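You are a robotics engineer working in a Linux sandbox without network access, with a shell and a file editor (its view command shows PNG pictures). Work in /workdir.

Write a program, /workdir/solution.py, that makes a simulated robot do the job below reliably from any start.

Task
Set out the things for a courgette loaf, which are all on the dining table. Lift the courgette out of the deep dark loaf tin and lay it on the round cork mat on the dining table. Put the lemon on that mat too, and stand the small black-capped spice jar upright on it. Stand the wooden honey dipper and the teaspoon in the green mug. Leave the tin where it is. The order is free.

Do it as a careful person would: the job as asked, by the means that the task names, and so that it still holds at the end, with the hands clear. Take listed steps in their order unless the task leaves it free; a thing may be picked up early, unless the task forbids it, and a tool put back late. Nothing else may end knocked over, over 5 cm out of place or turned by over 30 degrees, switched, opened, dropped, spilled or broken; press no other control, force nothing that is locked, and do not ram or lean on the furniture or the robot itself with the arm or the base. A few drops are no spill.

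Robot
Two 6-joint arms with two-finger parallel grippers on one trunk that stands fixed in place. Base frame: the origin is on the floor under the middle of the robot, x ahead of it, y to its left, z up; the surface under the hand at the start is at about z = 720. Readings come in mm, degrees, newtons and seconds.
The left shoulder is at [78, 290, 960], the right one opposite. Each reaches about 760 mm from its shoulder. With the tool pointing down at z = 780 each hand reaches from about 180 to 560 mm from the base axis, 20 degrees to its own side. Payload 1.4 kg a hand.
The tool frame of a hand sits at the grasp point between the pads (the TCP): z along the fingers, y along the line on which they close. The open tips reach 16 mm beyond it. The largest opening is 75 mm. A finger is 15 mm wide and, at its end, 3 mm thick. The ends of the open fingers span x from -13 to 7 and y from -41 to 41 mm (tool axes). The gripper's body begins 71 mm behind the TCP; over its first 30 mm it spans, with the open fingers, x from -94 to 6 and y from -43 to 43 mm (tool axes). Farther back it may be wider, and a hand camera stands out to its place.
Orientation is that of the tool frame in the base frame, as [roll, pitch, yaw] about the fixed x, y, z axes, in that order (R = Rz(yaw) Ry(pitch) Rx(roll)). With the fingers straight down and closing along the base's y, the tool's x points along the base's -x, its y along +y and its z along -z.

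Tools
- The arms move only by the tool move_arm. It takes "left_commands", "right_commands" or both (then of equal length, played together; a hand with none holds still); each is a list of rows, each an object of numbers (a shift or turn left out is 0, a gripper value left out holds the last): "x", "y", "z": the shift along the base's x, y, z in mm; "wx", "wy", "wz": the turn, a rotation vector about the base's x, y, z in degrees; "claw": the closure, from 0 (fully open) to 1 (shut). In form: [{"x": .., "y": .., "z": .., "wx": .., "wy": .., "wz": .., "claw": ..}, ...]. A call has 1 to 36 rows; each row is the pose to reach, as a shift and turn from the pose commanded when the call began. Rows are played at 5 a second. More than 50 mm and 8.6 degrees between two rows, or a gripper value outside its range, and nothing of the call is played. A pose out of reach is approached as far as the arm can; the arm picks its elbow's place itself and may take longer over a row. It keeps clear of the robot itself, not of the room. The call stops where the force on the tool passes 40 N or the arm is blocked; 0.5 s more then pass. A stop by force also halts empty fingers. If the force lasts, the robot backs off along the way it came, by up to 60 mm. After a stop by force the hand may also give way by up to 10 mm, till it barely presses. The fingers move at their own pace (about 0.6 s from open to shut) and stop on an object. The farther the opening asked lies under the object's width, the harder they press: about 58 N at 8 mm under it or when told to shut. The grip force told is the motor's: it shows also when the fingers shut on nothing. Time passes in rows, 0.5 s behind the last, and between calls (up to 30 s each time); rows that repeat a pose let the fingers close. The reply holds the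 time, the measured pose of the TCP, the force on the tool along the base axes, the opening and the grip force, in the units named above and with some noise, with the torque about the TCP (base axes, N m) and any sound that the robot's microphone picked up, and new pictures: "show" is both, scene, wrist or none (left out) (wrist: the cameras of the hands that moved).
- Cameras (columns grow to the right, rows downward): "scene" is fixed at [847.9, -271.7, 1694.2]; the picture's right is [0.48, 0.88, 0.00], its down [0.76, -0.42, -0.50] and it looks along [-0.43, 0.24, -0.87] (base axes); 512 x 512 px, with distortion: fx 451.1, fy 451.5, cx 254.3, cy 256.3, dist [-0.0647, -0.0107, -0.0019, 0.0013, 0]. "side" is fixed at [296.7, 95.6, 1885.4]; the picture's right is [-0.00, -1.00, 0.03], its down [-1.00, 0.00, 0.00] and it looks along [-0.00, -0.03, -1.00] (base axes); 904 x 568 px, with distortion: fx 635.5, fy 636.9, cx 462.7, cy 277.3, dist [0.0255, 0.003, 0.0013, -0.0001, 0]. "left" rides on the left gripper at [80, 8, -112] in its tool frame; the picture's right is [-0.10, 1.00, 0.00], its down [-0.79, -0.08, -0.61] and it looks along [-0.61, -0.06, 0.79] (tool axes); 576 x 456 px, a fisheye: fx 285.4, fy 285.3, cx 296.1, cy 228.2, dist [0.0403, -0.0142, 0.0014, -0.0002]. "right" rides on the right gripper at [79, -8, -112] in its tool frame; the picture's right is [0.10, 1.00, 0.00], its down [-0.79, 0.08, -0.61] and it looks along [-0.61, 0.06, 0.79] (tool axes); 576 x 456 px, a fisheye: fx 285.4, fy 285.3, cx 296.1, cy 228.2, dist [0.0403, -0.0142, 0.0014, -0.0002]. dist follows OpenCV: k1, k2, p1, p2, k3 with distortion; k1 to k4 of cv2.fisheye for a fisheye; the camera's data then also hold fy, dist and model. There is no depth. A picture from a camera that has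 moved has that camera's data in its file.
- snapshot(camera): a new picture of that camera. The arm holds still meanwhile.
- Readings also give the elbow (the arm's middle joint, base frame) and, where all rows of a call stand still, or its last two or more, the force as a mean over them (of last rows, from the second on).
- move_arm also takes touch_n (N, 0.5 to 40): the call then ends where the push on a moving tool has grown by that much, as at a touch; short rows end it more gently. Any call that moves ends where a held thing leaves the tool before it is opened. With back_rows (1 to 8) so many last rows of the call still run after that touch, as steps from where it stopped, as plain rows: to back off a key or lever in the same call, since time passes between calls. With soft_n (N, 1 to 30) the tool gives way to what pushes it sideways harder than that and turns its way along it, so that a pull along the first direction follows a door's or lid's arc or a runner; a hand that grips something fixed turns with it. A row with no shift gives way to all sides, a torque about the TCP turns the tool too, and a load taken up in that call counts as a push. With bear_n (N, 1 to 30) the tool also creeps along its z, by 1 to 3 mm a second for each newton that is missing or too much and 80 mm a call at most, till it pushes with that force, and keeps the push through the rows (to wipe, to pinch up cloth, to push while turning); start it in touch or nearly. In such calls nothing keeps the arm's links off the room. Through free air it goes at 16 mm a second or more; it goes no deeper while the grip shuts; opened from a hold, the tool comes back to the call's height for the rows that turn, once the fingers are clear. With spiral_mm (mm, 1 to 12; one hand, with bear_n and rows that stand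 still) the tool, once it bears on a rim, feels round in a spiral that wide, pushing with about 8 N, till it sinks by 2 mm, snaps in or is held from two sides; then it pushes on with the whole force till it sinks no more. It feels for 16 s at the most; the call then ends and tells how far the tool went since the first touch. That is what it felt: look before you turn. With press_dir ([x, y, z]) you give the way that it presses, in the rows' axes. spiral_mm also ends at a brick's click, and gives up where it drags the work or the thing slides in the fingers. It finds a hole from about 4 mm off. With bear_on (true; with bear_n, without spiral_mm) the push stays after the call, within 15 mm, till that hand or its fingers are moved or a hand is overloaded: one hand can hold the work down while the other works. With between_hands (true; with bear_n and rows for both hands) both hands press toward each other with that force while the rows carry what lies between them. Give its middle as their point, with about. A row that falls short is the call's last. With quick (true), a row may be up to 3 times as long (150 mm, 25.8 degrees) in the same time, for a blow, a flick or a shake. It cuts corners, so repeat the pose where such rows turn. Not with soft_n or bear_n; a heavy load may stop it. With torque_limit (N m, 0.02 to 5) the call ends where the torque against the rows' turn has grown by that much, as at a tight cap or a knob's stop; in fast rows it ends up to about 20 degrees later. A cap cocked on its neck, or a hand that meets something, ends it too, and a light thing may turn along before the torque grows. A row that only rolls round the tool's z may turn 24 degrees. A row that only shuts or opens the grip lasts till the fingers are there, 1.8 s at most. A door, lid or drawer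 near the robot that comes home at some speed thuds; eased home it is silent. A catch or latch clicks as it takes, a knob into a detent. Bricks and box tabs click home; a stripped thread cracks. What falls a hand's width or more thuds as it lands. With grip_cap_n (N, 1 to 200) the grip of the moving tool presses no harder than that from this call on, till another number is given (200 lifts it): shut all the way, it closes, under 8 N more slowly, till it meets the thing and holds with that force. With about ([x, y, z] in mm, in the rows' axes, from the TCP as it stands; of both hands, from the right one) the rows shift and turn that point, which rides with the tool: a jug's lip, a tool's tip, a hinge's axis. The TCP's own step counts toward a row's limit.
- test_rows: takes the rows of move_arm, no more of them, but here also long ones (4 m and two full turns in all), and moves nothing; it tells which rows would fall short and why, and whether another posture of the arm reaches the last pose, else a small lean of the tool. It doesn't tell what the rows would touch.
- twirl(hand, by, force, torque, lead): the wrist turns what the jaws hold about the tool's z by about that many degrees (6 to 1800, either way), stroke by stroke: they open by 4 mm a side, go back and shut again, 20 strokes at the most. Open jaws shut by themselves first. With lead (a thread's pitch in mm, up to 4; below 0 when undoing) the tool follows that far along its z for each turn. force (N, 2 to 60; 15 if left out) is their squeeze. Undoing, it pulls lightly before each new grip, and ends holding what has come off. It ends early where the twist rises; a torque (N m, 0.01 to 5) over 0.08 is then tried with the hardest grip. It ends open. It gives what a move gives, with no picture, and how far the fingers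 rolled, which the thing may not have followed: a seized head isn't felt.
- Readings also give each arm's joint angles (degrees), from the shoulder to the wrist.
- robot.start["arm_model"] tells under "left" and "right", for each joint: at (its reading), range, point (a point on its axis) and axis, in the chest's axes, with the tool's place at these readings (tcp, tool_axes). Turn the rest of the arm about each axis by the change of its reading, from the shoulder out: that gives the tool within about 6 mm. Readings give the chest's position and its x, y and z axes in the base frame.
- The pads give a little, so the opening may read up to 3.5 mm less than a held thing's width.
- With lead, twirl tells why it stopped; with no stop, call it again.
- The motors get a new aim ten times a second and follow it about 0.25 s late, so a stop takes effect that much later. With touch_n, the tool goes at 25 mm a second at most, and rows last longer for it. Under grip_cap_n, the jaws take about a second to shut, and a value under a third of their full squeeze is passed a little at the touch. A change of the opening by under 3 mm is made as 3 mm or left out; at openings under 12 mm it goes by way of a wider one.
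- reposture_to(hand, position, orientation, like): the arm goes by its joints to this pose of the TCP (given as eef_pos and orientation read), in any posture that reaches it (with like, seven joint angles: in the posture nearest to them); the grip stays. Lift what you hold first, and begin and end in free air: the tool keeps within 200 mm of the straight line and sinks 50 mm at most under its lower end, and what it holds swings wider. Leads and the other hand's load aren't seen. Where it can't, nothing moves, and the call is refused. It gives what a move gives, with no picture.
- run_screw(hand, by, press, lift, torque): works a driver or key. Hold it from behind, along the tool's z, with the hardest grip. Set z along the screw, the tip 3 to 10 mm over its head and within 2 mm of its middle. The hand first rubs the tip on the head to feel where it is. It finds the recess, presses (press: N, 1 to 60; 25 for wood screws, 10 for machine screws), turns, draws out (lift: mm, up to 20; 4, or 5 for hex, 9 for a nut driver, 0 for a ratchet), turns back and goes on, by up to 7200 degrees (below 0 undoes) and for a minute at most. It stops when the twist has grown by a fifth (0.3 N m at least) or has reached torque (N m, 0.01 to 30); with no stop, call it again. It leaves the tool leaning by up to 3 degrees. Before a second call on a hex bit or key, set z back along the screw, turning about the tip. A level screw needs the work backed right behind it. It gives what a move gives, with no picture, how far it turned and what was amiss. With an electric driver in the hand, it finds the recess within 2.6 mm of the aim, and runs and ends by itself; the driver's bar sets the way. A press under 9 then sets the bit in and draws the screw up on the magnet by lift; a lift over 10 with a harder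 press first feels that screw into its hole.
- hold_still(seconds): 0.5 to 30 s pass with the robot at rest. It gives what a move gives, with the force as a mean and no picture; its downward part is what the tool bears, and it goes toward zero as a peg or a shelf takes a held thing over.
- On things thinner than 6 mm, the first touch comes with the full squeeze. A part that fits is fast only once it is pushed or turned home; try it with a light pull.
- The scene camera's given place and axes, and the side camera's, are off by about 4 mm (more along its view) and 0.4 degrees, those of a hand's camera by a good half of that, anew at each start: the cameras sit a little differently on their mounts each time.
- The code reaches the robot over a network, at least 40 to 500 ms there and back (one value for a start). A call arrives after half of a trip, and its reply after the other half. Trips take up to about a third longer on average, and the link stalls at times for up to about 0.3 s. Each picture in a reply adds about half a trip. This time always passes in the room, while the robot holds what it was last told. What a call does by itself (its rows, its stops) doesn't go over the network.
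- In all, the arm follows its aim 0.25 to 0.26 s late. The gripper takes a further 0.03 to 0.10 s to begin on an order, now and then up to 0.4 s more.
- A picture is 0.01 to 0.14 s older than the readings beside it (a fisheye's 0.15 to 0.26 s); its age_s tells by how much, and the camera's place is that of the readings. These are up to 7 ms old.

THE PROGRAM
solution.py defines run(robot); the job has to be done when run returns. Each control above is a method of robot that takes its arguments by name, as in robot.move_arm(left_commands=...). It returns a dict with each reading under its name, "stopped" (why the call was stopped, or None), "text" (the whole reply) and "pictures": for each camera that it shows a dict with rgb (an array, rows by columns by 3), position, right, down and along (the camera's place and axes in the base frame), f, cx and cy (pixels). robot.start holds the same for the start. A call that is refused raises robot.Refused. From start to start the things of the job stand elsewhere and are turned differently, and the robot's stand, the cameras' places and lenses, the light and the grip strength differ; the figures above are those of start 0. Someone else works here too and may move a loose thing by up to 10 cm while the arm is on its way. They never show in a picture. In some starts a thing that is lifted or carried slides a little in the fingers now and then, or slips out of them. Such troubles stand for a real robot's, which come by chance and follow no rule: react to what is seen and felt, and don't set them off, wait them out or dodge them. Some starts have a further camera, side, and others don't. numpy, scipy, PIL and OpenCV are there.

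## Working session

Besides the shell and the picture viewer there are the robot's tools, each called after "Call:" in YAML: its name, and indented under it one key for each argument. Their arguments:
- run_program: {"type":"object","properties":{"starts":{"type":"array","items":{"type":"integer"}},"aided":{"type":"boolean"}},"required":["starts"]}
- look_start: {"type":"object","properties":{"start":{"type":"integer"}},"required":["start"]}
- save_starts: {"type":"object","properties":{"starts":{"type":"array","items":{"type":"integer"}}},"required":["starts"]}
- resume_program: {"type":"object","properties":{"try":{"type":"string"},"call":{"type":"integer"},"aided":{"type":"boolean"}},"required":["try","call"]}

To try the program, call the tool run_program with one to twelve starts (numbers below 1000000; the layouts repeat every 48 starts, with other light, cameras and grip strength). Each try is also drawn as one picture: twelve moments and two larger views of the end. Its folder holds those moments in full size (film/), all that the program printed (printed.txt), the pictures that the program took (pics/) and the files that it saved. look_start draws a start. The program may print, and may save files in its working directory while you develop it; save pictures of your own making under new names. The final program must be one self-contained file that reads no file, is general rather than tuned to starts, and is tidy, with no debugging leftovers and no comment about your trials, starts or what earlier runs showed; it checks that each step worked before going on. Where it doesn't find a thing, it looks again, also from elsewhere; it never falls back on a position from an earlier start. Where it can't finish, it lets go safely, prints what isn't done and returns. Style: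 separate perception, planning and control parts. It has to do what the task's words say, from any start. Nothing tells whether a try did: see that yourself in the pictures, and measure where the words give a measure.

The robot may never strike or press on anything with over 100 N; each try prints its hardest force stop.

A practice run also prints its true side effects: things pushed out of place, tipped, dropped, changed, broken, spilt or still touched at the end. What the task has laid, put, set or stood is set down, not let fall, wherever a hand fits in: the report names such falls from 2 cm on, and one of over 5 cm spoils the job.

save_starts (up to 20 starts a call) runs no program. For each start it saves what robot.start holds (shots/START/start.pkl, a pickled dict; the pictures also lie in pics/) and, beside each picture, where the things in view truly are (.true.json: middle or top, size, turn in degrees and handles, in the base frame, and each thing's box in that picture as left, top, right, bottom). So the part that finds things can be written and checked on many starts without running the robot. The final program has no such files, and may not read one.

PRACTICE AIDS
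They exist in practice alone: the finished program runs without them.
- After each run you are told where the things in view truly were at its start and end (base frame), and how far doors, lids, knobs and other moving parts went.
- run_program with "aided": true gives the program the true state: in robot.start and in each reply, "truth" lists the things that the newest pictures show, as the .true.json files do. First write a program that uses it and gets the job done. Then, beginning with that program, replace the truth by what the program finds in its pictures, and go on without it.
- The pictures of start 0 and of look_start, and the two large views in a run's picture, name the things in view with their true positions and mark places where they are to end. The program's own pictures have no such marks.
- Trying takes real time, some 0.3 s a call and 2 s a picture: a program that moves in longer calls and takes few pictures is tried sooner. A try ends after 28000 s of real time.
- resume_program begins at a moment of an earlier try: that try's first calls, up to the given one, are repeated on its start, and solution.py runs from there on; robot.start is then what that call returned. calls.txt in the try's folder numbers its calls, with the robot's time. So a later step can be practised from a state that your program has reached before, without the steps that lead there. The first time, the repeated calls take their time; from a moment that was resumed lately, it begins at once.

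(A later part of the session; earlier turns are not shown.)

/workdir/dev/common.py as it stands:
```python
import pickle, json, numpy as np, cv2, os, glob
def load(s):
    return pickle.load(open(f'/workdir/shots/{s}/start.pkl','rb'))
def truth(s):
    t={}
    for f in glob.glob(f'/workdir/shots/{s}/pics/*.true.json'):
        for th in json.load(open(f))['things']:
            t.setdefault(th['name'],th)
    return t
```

```bash
cd /workdir/dev; cat reg.py; cat t3.py; cat t4.py; cat probe_lib.py; cat geo.py
```

```text
from geo import *
import copy
from scipy.optimize import least_squares
TZ=720.
def blur(a,s): return cv2.GaussianBlur(a,(0,0),s)
def sample(img,uv):
    uv=np.asarray(uv,np.float32); sh=uv.shape[:-1]
    m=uv.reshape(-1,uv.shape[-2],2) if uv.ndim>2 else uv.reshape(1,-1,2)
    o=cv2.remap(img,m[...,0].copy(),m[...,1].copy(),cv2.INTER_LINEAR,borderValue=0)
    return o.reshape(sh+img.shape[2:])
def loggray(rgb): return np.log(rgb.astype(np.float32).mean(-1)+5)
def ring(c,r,z,n):
    a=np.linspace(0,2*np.pi,n,endpoint=False)
    return np.stack([c[0]+r*np.cos(a),c[1]+r*np.sin(a),a*0+z],-1),np.stack([np.cos(a),np.sin(a),a*0],-1)
def moved(cam,d):
    c=copy.copy(cam); c.pos=cam.pos+d[:3]; c.R=rotv(d[3:])@cam.R; return c
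def normals(cam,P,N):
    T=np.cross([0,0,1.],N); t=unit(cam.project(P+T)-cam.project(P)); n=np.stack([t[:,1],-t[:,0]],-1)
    return n*np.sign(((cam.project(P+N)-cam.project(P))*n).sum(-1))[:,None]
def inside(cam,uv,m=4):
    h,w=cam.rgb.shape[:2]; ok=(uv[...,0]>m)&(uv[...,0]<w-1-m)&(uv[...,1]>m)&(uv[...,1]<h-1-m)
    if cam.fish: ok&=np.linalg.norm(uv-cam.c,axis=-1)<300-m
    return ok
def edge_pts(cam,g,P,N,reach,sign=0):
    uv=cam.project(P); n=normals(cam,P,N); s=np.arange(-reach,reach+.1,.25)
    pr=sample(g,uv[:,None]+(s[None,:,None]+.75)*n[:,None])-sample(g,uv[:,None]+(s[None,:,None]-.75)*n[:,None])
    pr=np.abs(pr) if sign==0 else pr*sign
    k=pr.argmax(1); return uv+s[k,None]*n,n,pr.max(1),inside(cam,uv,reach+3)
def fit_circle(cam,c,r,z,sign=0):
    g=blur(loggray(cam.rgb),.8); x=np.array([*c,r],float)
    for reach in (12,5,3):
        P,N=ring(x,x[2],z,300); q,n,w,ok=edge_pts(cam,g,P,N,reach,sign); ok&=w>.03
        H=cam.hit(q[ok],z)
        x=least_squares(lambda x:np.hypot(H[:,0]-x[0],H[:,1]-x[1])-x[2],x,loss='cauchy',f_scale=reach/2).x
    return x

def marble_mask(rgb,on):
    """pixels that look like bare marble"""
    f=blur(rgb.astype(np.float32),1.0)+5; l=np.log(f); g=l.mean(-1)
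    ch=np.stack([l[...,0]-l[...,1],l[...,2]-l[...,1]],-1)
    top=on&(g>np.percentile(g[on],50))
    w=np.median(ch[top],0); ref=np.median(g[top])
    strong=np.abs(blur(g,.7)-blur(g,2.))>.035
    m=on&(np.linalg.norm(ch-w,axis=-1)<.09)&(g>ref-.9)&~strong
    return cv2.erode(cv2.morphologyEx(m.astype(np.uint8),cv2.MORPH_OPEN,np.ones((5,5),np.uint8)),np.ones((3,3),np.uint8))>0
def bandpass(g,m,s1,s2):
    m=m.astype(np.float32)
    return (blur(g*m,s1)/(blur(m,s1)+1e-4)-blur(g*m,s2)/(blur(m,s2)+1e-4))*m
class TableMap:
    def __init__(s,cam,tc,tr,mc):
        s.cam=cam; s.tc=np.array(tc,float); s.tr=tr; s.mc=np.array(mc,float)
        s.g=loggray(cam.rgb); P,tab,mat=s.ground(cam)
        s.mask=(marble_mask(cam.rgb,tab)|mat).astype(np.float32)
    def ground(s,cam):
        h,w=cam.rgb.shape[:2]; uv=np.stack(np.meshgrid(np.arange(w),np.arange(h)),-1).astype(float)
        d=cam.ray(uv); dz=np.minimum(d[...,2],-1e-3)[...,None]
        P=cam.pos+d*(TZ-cam.pos[2])/dz; Pm=cam.pos+d*(TZ+6-cam.pos[2])/dz
        rm=np.linalg.norm(Pm[...,:2]-s.mc,axis=-1); ok=inside(cam,uv)
        mat=(rm<160)&ok; tab=(np.linalg.norm(P[...,:2]-s.tc,axis=-1)<s.tr-10)&(rm>188)&ok
        P[mat]=Pm[mat]
        return P,tab,mat
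def hand_mask(h):
    m=np.zeros((456,576),np.uint8)
    if h=='left': pts=[(222,188),(238,200),(238,345),(296,345),(296,310),(366,310),(360,176),(374,176),(415,245),(468,268),(492,315),(440,400),(440,456),(170,456),(115,315),(150,265)]
    else: pts=[(222,176),(228,188),(216,310),(292,312),(292,346),(352,346),(352,192),(368,186),(430,262),(472,316),(420,400),(420,456),(150,456),(96,315),(120,268),(172,245)]
    cv2.fillPoly(m,[np.array(pts)],1); return m>0
def register(M,cam0,h,dbg=None,prior=np.array([8,8,8,3,3,3.]),d0=None):
    g=loggray(cam0.rgb); gs=blur(g,.8); hm=hand_mask(h); d=np.zeros(6) if d0 is None else d0.copy()
    rng=np.random.default_rng(0)
    for it,reach in enumerate((36,8,4,4)):
        cam=moved(cam0,d); P,tab,mat=M.ground(cam)
        uv=M.cam.project(P); pm=(sample(M.mask,uv)>.99)&(tab|mat)&(-(P-cam.pos)[...,2]>.3*np.linalg.norm(P-cam.pos,axis=-1))
        pg=sample(M.g,uv)
        chrom=np.log(blur(cam.rgb.astype(np.float32),1.5)+5); brown=(chrom[...,0]-chrom[...,2])
        wide=cv2.dilate((tab|mat).astype(np.uint8),np.ones((2*reach+1,)*2,np.uint8))>0
        om=marble_mask(cam.rgb,wide&~hm)
        bm=(brown-np.median(brown[om])>.15)&(brown-np.median(brown[om])<.6)&(cv2.dilate(mat.astype(np.uint8),np.ones((2*reach+1,)*2,np.uint8))>0)&~hm
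        om|=cv2.erode(bm.astype(np.uint8),np.ones((9,9),np.uint8))>0
        a=bandpass(pg,pm,1.0,7); b=bandpass(g,om,1.5,7)
        a/=np.sqrt(blur(a*a,10)+.006**2); b/=np.sqrt(blur(b*b,10)+.006**2)
        r=16; pad=r+reach; A=np.pad(a,pad);B=np.pad(b,pad); X=[];S=[];U=[];W=[]
        for v in range(8,456,20):
            for u in range(8,576,20):
                if not pm[v,u] or hm[v,u]: continue
                T=A[v+pad-r:v+pad+r+1,u+pad-r:u+pad+r+1]
                if (T*T).mean()<.2: continue
                sc=cv2.matchTemplate(B[v:v+2*pad+1,u:u+2*pad+1],T,cv2.TM_CCORR)/T.size
                X.append(P[v,u]);S.append(sc);U.append((u,v))
                gy,gx=np.gradient(T); W.append(np.array([[(gx*gx).mean(),(gx*gy).mean()],[(gx*gy).mean(),(gy*gy).mean()]]))
        X=np.array(X).reshape(-1,3);S=np.array(S);U=np.array(U,float).reshape(-1,2);W=np.array(W)
        E,N=ring(M.tc,M.tr,TZ,240); E2,N2=ring(M.mc,180,TZ+4,60)
        E=np.vstack([E,E2]);N=np.vstack([N,N2])
        q,n,w,ok=edge_pts(cam,gs,E,N,reach); e0=cam.project(E)
        ok=inside(cam,e0); ok[ok]&=~hm[e0[ok,1].astype(int),e0[ok,0].astype(int)]
        def jac(Q):
            return np.stack([(moved(cam0,d+np.eye(6)[k]*.01).project(Q)-cam.project(Q))/.01 for k in range(6)],-1)
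        if it==0:
            ss=np.arange(-reach,reach+1.); e=e0[ok];nn=n[ok]
            pr=np.abs(sample(gs,e[:,None]+(ss[None,:,None]+1.5)*nn[:,None])-sample(gs,e[:,None]+(ss[None,:,None]-1.5)*nn[:,None]))
            pr=np.minimum(pr/.15,1)*.4; pr=cv2.GaussianBlur(pr,(7,1),1.5)
            Je=np.einsum('ni,nik->nk',nn,jac(E[ok])); Jx=jac(X) if len(X) else None
            mu=np.zeros(6);C=np.diag(prior**2)
            for k in range(8):
                D=rng.multivariate_normal(mu,C,6000 if k==0 else 1500)
                o=np.clip(np.rint(D@Je.T)+reach,0,2*reach).astype(int); val=pr[np.arange(len(pr)),o].sum(1)
                if Jx is not None:
                    o=np.clip(np.rint(np.einsum('nik,mk->mni',Jx,D))+reach,0,2*reach).astype(int)
                    val=val+S[np.arange(len(S)),o[...,1],o[...,0]].sum(1)
                val-=.3*(((D+d)/prior)**2).sum(1)
                top=D[np.argsort(-val)[:60]]; mu=top[:15].mean(0); C=np.cov(top.T)*1.5
            d=d+top[0]; continue
        pk=[];good=[]
        for sc in S:
            j,i=np.unravel_index(sc.argmax(),sc.shape); g_=0<i<2*reach and 0<j<2*reach and sc.max()>.15
            if g_:
                i=i+(sc[j,i-1]-sc[j,i+1])/(2*(sc[j,i-1]-2*sc[j,i]+sc[j,i+1])-1e-9); i0=int(round(i))
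                j=j+(sc[j-1,i0]-sc[j+1,i0])/(2*(sc[j-1,i0]-2*sc[j,i0]+sc[j+1,i0])-1e-9)
            pk.append((i-reach,j-reach));good.append(g_)
        good=np.array(good,bool);pk=np.array(pk).reshape(-1,2); ok&=w>.05
        Lw=np.array([np.linalg.cholesky(w_/np.trace(w_)*2+1e-6*np.eye(2)).T for w_ in W[good]]).reshape(-1,2,2) if len(S) else np.zeros((0,2,2))
        def res(x):
            c=moved(cam0,x)
            r1=np.einsum('nij,nj->ni',Lw,c.project(X[good])-U[good]-pk[good]).ravel()
            r2=((c.project(E[ok])-q[ok])*n[ok]).sum(-1)
            return np.concatenate([r1,r2,x/prior*.5])
        o=least_squares(res,d,loss='cauchy',f_scale=1.0); d=o.x
    rr=o.fun; n1=good.sum(); r1=np.linalg.norm(rr[:2*n1].reshape(-1,2),axis=1); r2=np.abs(rr[2*n1:-6])
    H=o.jac.T@o.jac
    if dbg is not None:
        im=cam.rgb[:,:,::-1].copy(); c=moved(cam0,d)
        for p_,e_ in zip(U[good],r1): cv2.circle(im,tuple(p_.astype(int)),3,(0,255,0) if e_<1.5 else (0,0,255),-1)
        for p_ in c.project(E):
            if np.abs(p_).max()<1000: cv2.circle(im,tuple(np.rint(p_).astype(int)),1,(255,0,255),-1)
        dbg.append(im)
    return d,H,(int((r1<1.5).sum()),len(S),int((r2<1.5).sum()),len(r2))
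from common import *; from reg import *
import sys,time
np.set_printoptions(precision=1,suppress=True)
run=sys.argv[1]
L=pickle.load(open(f'../runs/{run}/log.pkl','rb'))
T={t['name']:t for t in L[0][2]['truth']}
m=np.array(T['round place mat']['centre'][:2]); tc=m+[219,230]
pics=[(i,c,p) for i,l in enumerate(L) if l[0]=='snap' for c,p in l[2]['pictures'].items()]
maps=[]
for k in (0,1):
    cam=Cam(pics[k][2]); g=blur(loggray(cam.rgb),.8); d=np.zeros(6)
    E,N=ring(tc,567,720,300);E2,N2=ring(m,180,724,100);E=np.vstack([E,E2]);N=np.vstack([N,N2])
    for reach in (10,4,2):
        q,n,w,ok=edge_pts(moved(cam,d),g,E,N,reach); ok&=w>.04
        d=least_squares(lambda x:np.concatenate([((moved(cam,x).project(E[ok])-q[ok])*n[ok]).sum(-1),x/[4,4,4,.4,.4,.4]*.5]),d,loss='cauchy',f_scale=reach/4).x
    print(pics[k][1],d)
    maps.append(TableMap(moved(cam,d),tc,567,m))
dbg=[];out=[]
for i,c,p in [x for x in pics[2:] if x[1] in SIGN]:
    cam=Cam(p); t0=time.time()
    d,H,st=register(maps[0],cam,c,dbg); t1=time.time()-t0
    d2,H2,st2=register(maps[1],cam,c,d0=d)
    i=max(j for j in range(i) if L[j][0]!='snap')+1; q=canon(c,L[i-1][2][c+'_joint angles'])
    print(c[0],q,d,st,np.sqrt(np.diag(np.linalg.inv(H))),d2-d,st2[0],'%.1f'%t1)
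    out.append(dict(h=c,q=q,cmd=ik6(c,*L[i-1][1][c]),d=d,H=H,st=st,d2=d2,H2=H2,st2=st2,pos=cam.pos,R=cam.R,rep={k:v for k,v in L[i-1][2].items() if k!='pictures'}))
pickle.dump(out,open(f'reg_{run}.pkl','wb'))
ims=dbg[:6]+dbg[14:17]
cv2.imwrite('a.png',np.vstack([np.hstack(ims[i*3:i*3+3]) for i in range(3)]))
from common import *; from reg import *
import sys
np.set_printoptions(precision=2,suppress=True,linewidth=200)
def chain(h,q):
    R=Rz(q[0]); B=np.array([60,300*SIGN[h],960.]); p,Rt,pts=fk6(h,q); n=R[:,1]
    R4=R@Ry(q[1]+q[2]+q[3])
    return p,Rt,np.vstack([B,pts,pts[-1]]),np.array([[0,0,1],n,n,n,R4[:,0],Rt[:,2]])
def grav(h,q):
    p,Rt,P,A=chain(h,q)
    com=[(P[1]+P[2])/2,(P[2]+P[3])/2,(P[3]+P[4])/2,P[4]+Rt@[0,0,20],P[4]+Rt@[5,0,70]]; m=[1.4,1.0,.45,.4,.7]
    return np.array([sum(A[j]@np.cross(com[k]-P[j],[0,0,-9.81e-3*m[k]]) for k in range(max(j-1,0),5)) for j in range(6)])
def design(o,terms):
    h=o['h'];p,Rt,P,A=chain(h,o['q']); k=np.pi/180
    def tw(pt,ax): return np.concatenate([np.cross(ax,o['pos']-pt)*k,ax])
    J=np.array([tw(P[j],A[j]) for j in range(6)]).T
    cols=[];sig=[]
    if 'off' in terms: cols.append(J); sig+=[3]*6
    if 'cam' in terms: cols.append(np.block([[Rt,0*Rt],[0*Rt,Rt]])); sig+=[3]*3+[.3]*3
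    if 'base' in terms: cols.append(np.array([np.r_[e,0,0,0] for e in np.eye(3)]+[tw(np.array([450,0,720]),e) for e in np.eye(3)]).T); sig+=[4,4,2,.2,.2,.4]
    if 'grav' in terms: cols.append(J*grav(h,o['q'])); sig+=[.5]*6
    if 'gsign' in terms: cols.append(J*np.tanh(grav(h,o['q'])/.1)); sig+=[.5]*6
    if 'lag' in terms: cols.append(J*(o['cmd']-o['q'])); sig+=[.5]*6
    if 'gain' in terms: cols.append(J*(o['q']-[0,20,100,30,0,0])/50); sig+=[.5]*6
    if 'tool' in terms: cols.append(np.array([tw(p,Rt[:,i]) for i in range(3)]).T); sig+=[3]*3
    return np.hstack(cols),np.array(sig,float)
if __name__=='__main__':
  for run in sys.argv[1:]:
    D=pickle.load(open(f'reg_{run}.pkl','rb'))
    for h in SIGN:
        O=[o for o in D if o['h']==h]
        for terms in (('off','cam','base'),('off','cam','base','tool'),('off','cam','base','grav'),('off','cam','base','grav','tool'),('off','cam','base','grav','gain'),('off','cam','base','grav','gsign'),('off','cam','base','grav','lag')):
            w=1/np.array([.7,.7,.7,.1,.1,.1])
            X=[design(o,terms)[0] for o in O]; sig=design(O[0],terms)[1]; Y=[o['d'] for o in O]
            def fit(I):
                A=np.vstack([X[i]*w[:,None] for i in I]+[np.diag(1/sig)]); b=np.concatenate([Y[i]*w for i in I]+[0*sig])
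                return np.linalg.lstsq(A,b,rcond=None)[0]
            r=np.array([Y[i]-X[i]@fit([j for j in range(len(O)) if j!=i]) for i in range(len(O))])
            x=fit(range(len(O)))
            print(h[0],terms[3:],'loo',r.std(0),'\n     off',x[:6],'cam',x[6:12],'x',x[18:])
import pickle
class Arms:
    def __init__(s,robot):
        s.r=robot; s.last=robot.start; s.log=[]
        s.cmd={h:(np.array(robot.start[h+'_eef_pos']),rpy(robot.start[h+'_orientation'])) for h in SIGN}
        s.note('start',robot.start)
    def note(s,tag,rep):
        s.log.append((tag,{h:(s.cmd[h][0].copy(),s.cmd[h][1].copy()) for h in SIGN},dict(rep)))
    def save(s): pickle.dump(s.log,open('log.pkl','wb'))
    def rows(s,h,poses,claw=None):
        p0,R0=s.cmd[h]; out=[]
        for p,R in poses:
            d=p-p0;w=logv(R@R0.T)
            r=dict(x=float(d[0]),y=float(d[1]),z=float(d[2]),wx=float(w[0]),wy=float(w[1]),wz=float(w[2]))
            if claw is not None: r['claw']=claw
            out.append(r)
        return out
    def play(s,h,poses,claw=None,tag='',**kw):
        for i in range(0,len(poses),36):
            part=poses[i:i+36]
            rep=s.r.move_arm(**{h+'_commands':s.rows(h,part,claw)},**kw)
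            s.cmd[h]=part[-1]; s.last=rep; s.note(tag,rep)
            if rep['stopped']: print('STOP',rep['text'])
        return rep
    def joints(s,h,q1,step=40,**kw):
        q0=ik6(h,*s.cmd[h]); n=2
        while True:
            ps=[fk6(h,q0+(q1-q0)*k/n)[:2] for k in range(n+1)]
            if all(np.linalg.norm(a[0]-b[0])<step and np.linalg.norm(logv(a[1].T@b[1]))<8 for a,b in zip(ps,ps[1:])): break
            n+=1
        return s.play(h,ps[1:],**kw)
    def line(s,h,p,step=20,**kw):
        p0,R=s.cmd[h]; n=max(1,int(np.ceil(np.linalg.norm(p-p0)/step)))
        return s.play(h,[(p0+(p-p0)*k/n,R) for k in range(1,n+1)],**kw)
    def snap(s,c):
        rep=s.r.snapshot(camera=c); s.note('snap',rep); return rep
import numpy as np, cv2
from scipy.spatial.transform import Rotation as Rot
def rotv(v): return Rot.from_rotvec(np.asarray(v,float),degrees=True).as_matrix()
def rpy(a): return Rot.from_euler('xyz',a,degrees=True).as_matrix()
def logv(R): return Rot.from_matrix(R).as_rotvec(degrees=True)
def unit(v):
    v=np.asarray(v,float); return v/np.linalg.norm(v,axis=-1,keepdims=True)
class Cam:
    def __init__(s,p):
        s.rgb=p.get('rgb'); s.pos=np.array(p['position'],float)
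        R=np.array([p['right'],p['down'],p['along']],float).T
        u,_,vt=np.linalg.svd(R); s.R=u@vt
        s.f=np.array([p['f'],p.get('fy',p['f'])]); s.c=np.array([p['cx'],p['cy']])
        s.d=np.array(p.get('dist',[0]*5),float); s.fish=p.get('model')=='fisheye'
    def project(s,P):
        Q=(np.asarray(P,float)-s.pos)@s.R
        x,y,z=Q[...,0],Q[...,1],Q[...,2]
        if s.fish:
            r=np.hypot(x,y)+1e-9; t=np.arctan2(r,z); t2=t*t; k=s.d
            g=t*(1+t2*(k[0]+t2*(k[1]+t2*(k[2]+t2*k[3]))))/r
            u,v=x*g,y*g
        else:
            x=x/z;y=y/z;r2=x*x+y*y;k1,k2,p1,p2,k3=s.d
            g=1+r2*(k1+r2*(k2+r2*k3))
            u=x*g+2*p1*x*y+p2*(r2+2*x*x); v=y*g+p1*(r2+2*y*y)+2*p2*x*y
        return np.stack([u,v],-1)*s.f+s.c
    def ray(s,uv):
        m=(np.asarray(uv,float)-s.c)/s.f
        if s.fish:
            r=np.linalg.norm(m,axis=-1)+1e-9; t=r.copy(); k=s.d
            for _ in range(8):
                t2=t*t; t=r/(1+t2*(k[0]+t2*(k[1]+t2*(k[2]+t2*k[3]))))
            d=np.stack([m[...,0]/r*np.sin(t),m[...,1]/r*np.sin(t),np.cos(t)],-1)
        else:
            x,y=m[...,0].copy(),m[...,1].copy();k1,k2,p1,p2,k3=s.d
            for _ in range(8):
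                r2=x*x+y*y;g=1+r2*(k1+r2*(k2+r2*k3))
                x,y=(m[...,0]-2*p1*x*y-p2*(r2+2*x*x))/g,(m[...,1]-p1*(r2+2*y*y)-2*p2*x*y)/g
            d=unit(np.stack([x,y,np.ones_like(x)],-1))
        return d@s.R.T
    def hit(s,uv,z):
        d=s.ray(uv); return s.pos+d*((z-s.pos[2])/d[...,2])[...,None]
def fk(model,q,chest=np.array([0,0,960.])):
    R=np.eye(3);t=np.zeros(3);pts=[];axs=[]
    for a,p,ax,v in zip(model['at'],model['point'],model['axis'],q):
        p=np.array(p);ax=np.array(ax)
        pts.append(R@p+t+chest);axs.append(R@ax)
        if np.linalg.norm(ax)<.5: continue
        Ri=rotv(unit(ax)*(v-a)); t=t+R@(p-Ri@p); R=R@Ri
    return R@np.array(model['tcp'])+t+chest, R@np.array(model['tool_axes']).T, np.array(pts), np.array(axs)

SIGN={'left':1,'right':-1}
L1,L2,L3,L4,OFF=264.0,np.hypot(60,245),74.0,166.3,44.0
BEND=np.degrees(np.arctan2(60,245))
def Ry(a): return rotv([0,a,0])
def Rz(a): return rotv([0,0,a])
def Rx(a): return rotv([a,0,0])
def fk6(h,q):
    """q: azimuth, shoulder, elbow, wrist pitch, wrist yaw, roll (canonical, right-handed)"""
    R=Rz(q[0]); p=np.array([60,300*SIGN[h],960.])+R@[20,0,0]; pts=[p]
    R=R@Ry(q[1]); p=p+R@[0,0,L1]; pts.append(p)
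    R=R@Ry(q[2]); p=p+R@[-60,0,245]; pts.append(p)
    R=R@Ry(q[3]); p=p+R@[0,0,L3]; pts.append(p)
    R=R@Rx(q[4])@Rz(q[5]); p=p+R@[OFF,0,L4]
    return p,R,np.array(pts)
def canon(h,j):
    s=SIGN[h]; return np.array([-s*j[0],j[1],j[3],j[4],-s*(j[5]-90),-s*j[6]])
def ik6(h,p,R):
    B=np.array([60,300*SIGN[h],960.]); W=p-R@[OFF,0,L4]-B
    psi=np.degrees(np.arctan2(W[1],W[0])); Rl=Rz(-psi)@R
    z=Rl[:,2]; pitch=np.degrees(np.arctan2(z[0],z[2]))%360
    q5=np.degrees(np.arcsin(-z[1]))
    M=Rx(-q5)@Ry(-pitch)@Rl; q6=np.degrees(np.arctan2(M[1,0],M[0,0]))
    r=np.hypot(W[0],W[1])-20-L3*np.sin(np.radians(pitch)); zz=W[2]-L3*np.cos(np.radians(pitch))
    d=np.hypot(r,zz); c=(d*d-L1*L1-L2*L2)/(2*L1*L2)
    if abs(c)>1: return None
    b=np.arccos(c); q2=np.degrees(np.arctan2(r,zz)-np.arctan2(L2*np.sin(b),L1+L2*np.cos(b)))
    q3=np.degrees(b)+BEND
    return np.array([psi,q2,q3,pitch-q2-q3,q5,q6])
def tool(az,tilt=0,roll=0):
    return Rz(az)@Ry(180-tilt)@Rz(roll)
```

View /workdir/dev/m_scene0.png

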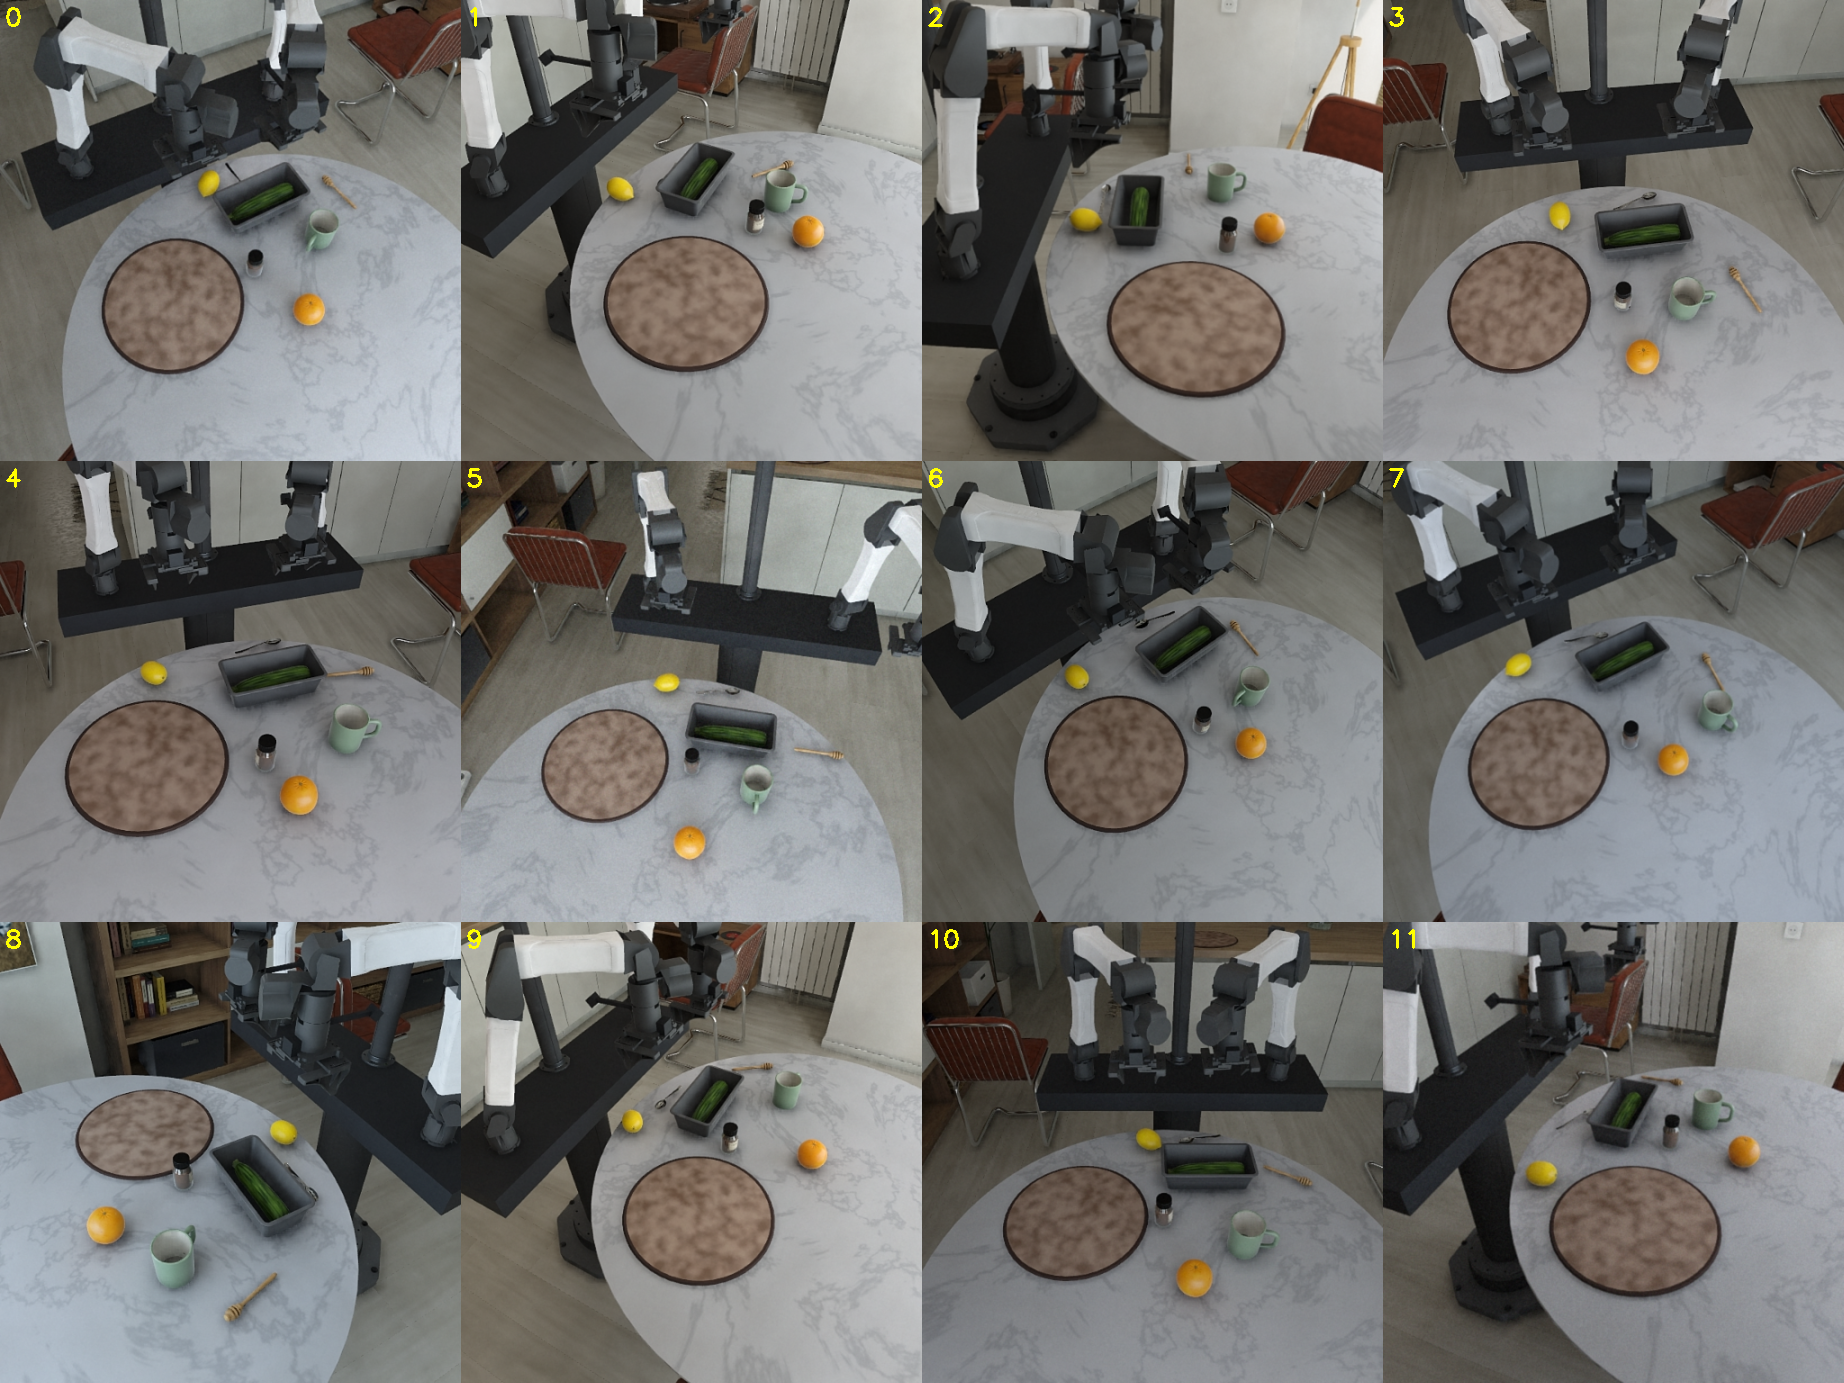

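```bash
cd /workdir; ls runs/*; ls runs/006_start10/pics | head -50; cat dev/probe3.py; cat dev/probe2.py; cat dev/t8.py
```

```text
runs/004_start1:
calls.txt
film
film.png
log.pkl
pics
printed.txt
solution.py

runs/005_start1:
calls.txt
film
film.png
log.pkl
pics
printed.txt
solution.py

runs/006_start10:
calls.txt
film
film.png
log.pkl
pics
printed.txt
solution.py
000_left.json
000_left.png
000_right.json
000_right.png
000_scene.json
000_scene.png
000_side.json
000_side.png
004_scene.json
004_scene.png
005_side.json
005_side.png
010_left.json
010_left.png
015_left.json
015_left.png
020_left.json
020_left.png
024_left.json
024_left.png
029_left.json
029_left.png
034_left.json
034_left.png
039_left.json
039_left.png
043_left.json
043_left.png
048_left.json
048_left.png
053_left.json
053_left.png
def run(robot):
    np.set_printoptions(precision=1,suppress=True)
    A=Arms(robot)
    park={h:np.array([SIGN[h]*60,-5,95,80,0,0.]) for h in SIGN}
    for h in SIGN:
        r=A.joints(h,park[h],tag='park')
    A.snap('scene'); A.snap('side')
    h='left'
    for p,R in VIEWS:
        q=ik6(h,np.array(p,float),R); q0=ik6(h,*A.cmd[h])
        A.line(h,A.cmd[h][0]*[1,1,0]+[0,0,max(880,A.cmd[h][0][2])],tag='up')
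        A.joints(h,ik6(h,np.array([p[0],p[1],max(880.,p[2])]),R),tag='move')
        A.line(h,np.array(p,float),tag='view'); A.snap(h)
    A.save()
VIEWS=[((440,330,800),tool(0,0,0)),((440,330,770),tool(-90,30,0)),((560,250,850),tool(0,25,0)),((520,210,860),tool(-20,50,0)),((520,110,850),tool(-30,35,0)),
 ((450,170,860),tool(0,0,0)),((370,50,860),tool(-90,0,0)),((240,160,790),tool(-90,-20,0)),((260,150,820),tool(0,0,0)),((250,40,800),tool(-90,0,0))]
def run(robot):
    np.set_printoptions(precision=1,suppress=True)
    A=Arms(robot)
    park={h:np.array([SIGN[h]*60,-5,95,80,0,0.]) for h in SIGN}
    for h in SIGN:
        r=A.joints(h,park[h],tag='park')
    A.snap('scene'); A.snap('side')
    h='right'
    A.joints(h,ik6(h,np.array([350,-300,860.]),tool(0,0,0)),tag='view')
    for c in (0,.25,.5,.75,1):
        r=A.play(h,[A.cmd[h]]*3,claw=c,tag='view'); print(c,r['right_gripper_width'],r['right_finger_force']); A.snap(h)
    A.line(h,np.array([350,-300,752.]),tag='view'); A.snap(h)
    for z in range(748,722,-2):
        r=A.line(h,np.array([350,-300,z*1.]),tag='view'); print(z,r['right_eef_pos'],r['right_orientation'],r['right_contact_force'],canon(h,r[h+'_joint angles']))
        if z in (740,730,724): A.snap(h)
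    A.line(h,np.array([350,-300,770.]),tag='up')
    r=A.line(h,np.array([350,-300,720.]),tag='touch',touch_n=4,step=10); print(r['text'])
    r=robot.hold_still(seconds=.5); print(r['right_eef_pos'],r['right_contact_force'])
    r=robot.move_arm(right_commands=[dict(z=40)]); print(r['right_eef_pos'],r['right_contact_force'])
    A.cmd[h]=(np.array(r['right_eef_pos']),A.cmd[h][1])
    A.line(h,np.array([350,-300,900.]),tag='up')
    Rl=Rx(-62)@tool(-90,0,0)
    A.joints('left',ik6('left',np.array([330,150,1040.]),Rl),tag='view')
    for roll,c in ((0,0),(45,0),(90,0),(135,0),(-45,0),(0,1),(90,1)):
        q=ik6(h,np.array([330,-110,880.]),tool(roll,0,0)); print(q)
        A.joints(h,q,tag='view',claw=c); A.snap(h); A.snap('left'); A.snap('scene')
    A.save()
from common import *; from reg import *
run='006_start10'
L=pickle.load(open(f'../runs/{run}/log.pkl','rb')); D=pickle.load(open(f'reg_{run}.pkl','rb'))
pics=[(i,c,p) for i,l in enumerate(L) if l[0]=='snap' for c,p in l[2]['pictures'].items() if c in SIGN]
cams=[moved(Cam(p[2]),o['d']) for p,o in zip(pics,D)]
def view(cam,c,u,v,ur,vr,sc,g=.7):
    a=np.arange(*ur,1/sc);b=np.arange(vr[1],vr[0],-1/sc);A,B=np.meshgrid(a,b)
    im=sample(cam.rgb,cam.project(np.array(c)+A[...,None]*u+B[...,None]*v))[:,:,::-1]; im=(255*(im/255.)**g).astype(np.uint8).copy()
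    o=im.copy()
    for x in range(ur[0],ur[1],10):
        cv2.line(o,(int((x-ur[0])*sc),0),(int((x-ur[0])*sc),2000),(0,255,255) if x==0 else (0,120,0),1)
    for y in range(vr[0],vr[1],10):
        cv2.line(o,(0,int((vr[1]-y)*sc)),(2000,int((vr[1]-y)*sc)),(0,255,255) if y==0 else (0,120,0),1)
    o=cv2.addWeighted(im,.6,o,.4,0)
    for x in range(ur[0],ur[1],20): cv2.putText(o,str(x),(int((x-ur[0])*sc)-10,o.shape[0]-3),0,.35,(0,0,255))
    for y in range(vr[0],vr[1],20): cv2.putText(o,str(y),(0,int((vr[1]-y)*sc)+3),0,.35,(0,0,255))
    return o
def hz(a): return Rz(a)[:,0],Rz(a)[:,1]
Z=np.array([0,0,1.])
def side(cam,c): d=np.array(c)-cam.pos; return unit(np.cross(d,Z))
r1=[view(cams[0],(369,287,729),*hz(56),(-80,80),(-30,30),4),view(cams[9],(212,58,726),*hz(-72),(-80,80),(-30,30),4),view(cams[8],(212,58,726),*hz(-72),(-80,80),(-30,30),4)]
mc=np.array([604,142,720.])-19*Rz(75)[:,0]
r2=[view(cams[6],(370,60,790),*hz(-90),(-140,140),(-80,80),2.5,.5),view(cams[6],(370,60,747),*hz(-90),(-120,120),(-80,80),2.5,.5),view(cams[6],(370,60,724),*hz(-90),(-120,120),(-80,80),2.5,.4)]
r3=[view(cams[3],mc,side(cams[3],mc),Z,(-80,60),(-10,110),4),view(cams[5],mc+[0,0,88],*hz(75),(-60,80),(-60,60),4),view(cams[4],(522,-61,720),side(cams[4],(522,-61,720)),Z,(-40,40),(-10,110),4),view(cams[8],(241,-97,748),*hz(-120),(-60,60),(-60,60),4)]
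rows=[np.hstack(r) for r in (r1,r2,r3)]; W=max(r.shape[1] for r in rows)
cv2.imwrite('a.png',np.vstack([np.pad(r,((0,0),(0,W-r.shape[1]),(0,0))) for r in rows]))
print([c.pos.round() for c in cams])
```

```bash
cd /workdir/dev; cat > mont.py <<'E'
import sys,cv2,numpy as np
def mont(files,out,cols=3,w=None,label=True):
    ims=[cv2.imread(f) if isinstance(f,str) else f for f in files]
    H=max(i.shape[0] for i in ims);W=max(i.shape[1] for i in ims)
    o=[]
    for f,i in zip(files,ims):
        i=np.pad(i,((0,H-i.shape[0]),(0,W-i.shape[1]),(0,0)))
        if w: i=cv2.resize(i,(w,int(H*w/W)),interpolation=cv2.INTER_AREA)
        if label and isinstance(f,str): cv2.putText(i,f.split('/')[-1][:-4],(3,14),0,.5,(0,255,255),1)
        o.append(i)
    while len(o)%cols: o.append(0*o[0])
    cv2.imwrite(out,np.vstack([np.hstack(o[k:k+cols]) for k in range(0,len(o),cols)]))
if __name__=='__main__':
    mont(sys.argv[3:],'/workdir/dev/a.png',int(sys.argv[1]),int(sys.argv[2]) or None)
E
python3 mont.py 3 0 ../runs/006_start10/pics/0[1-4]*_left.png ../runs/006_start10/pics/053_left.png | head
```

```text
(no output)
```

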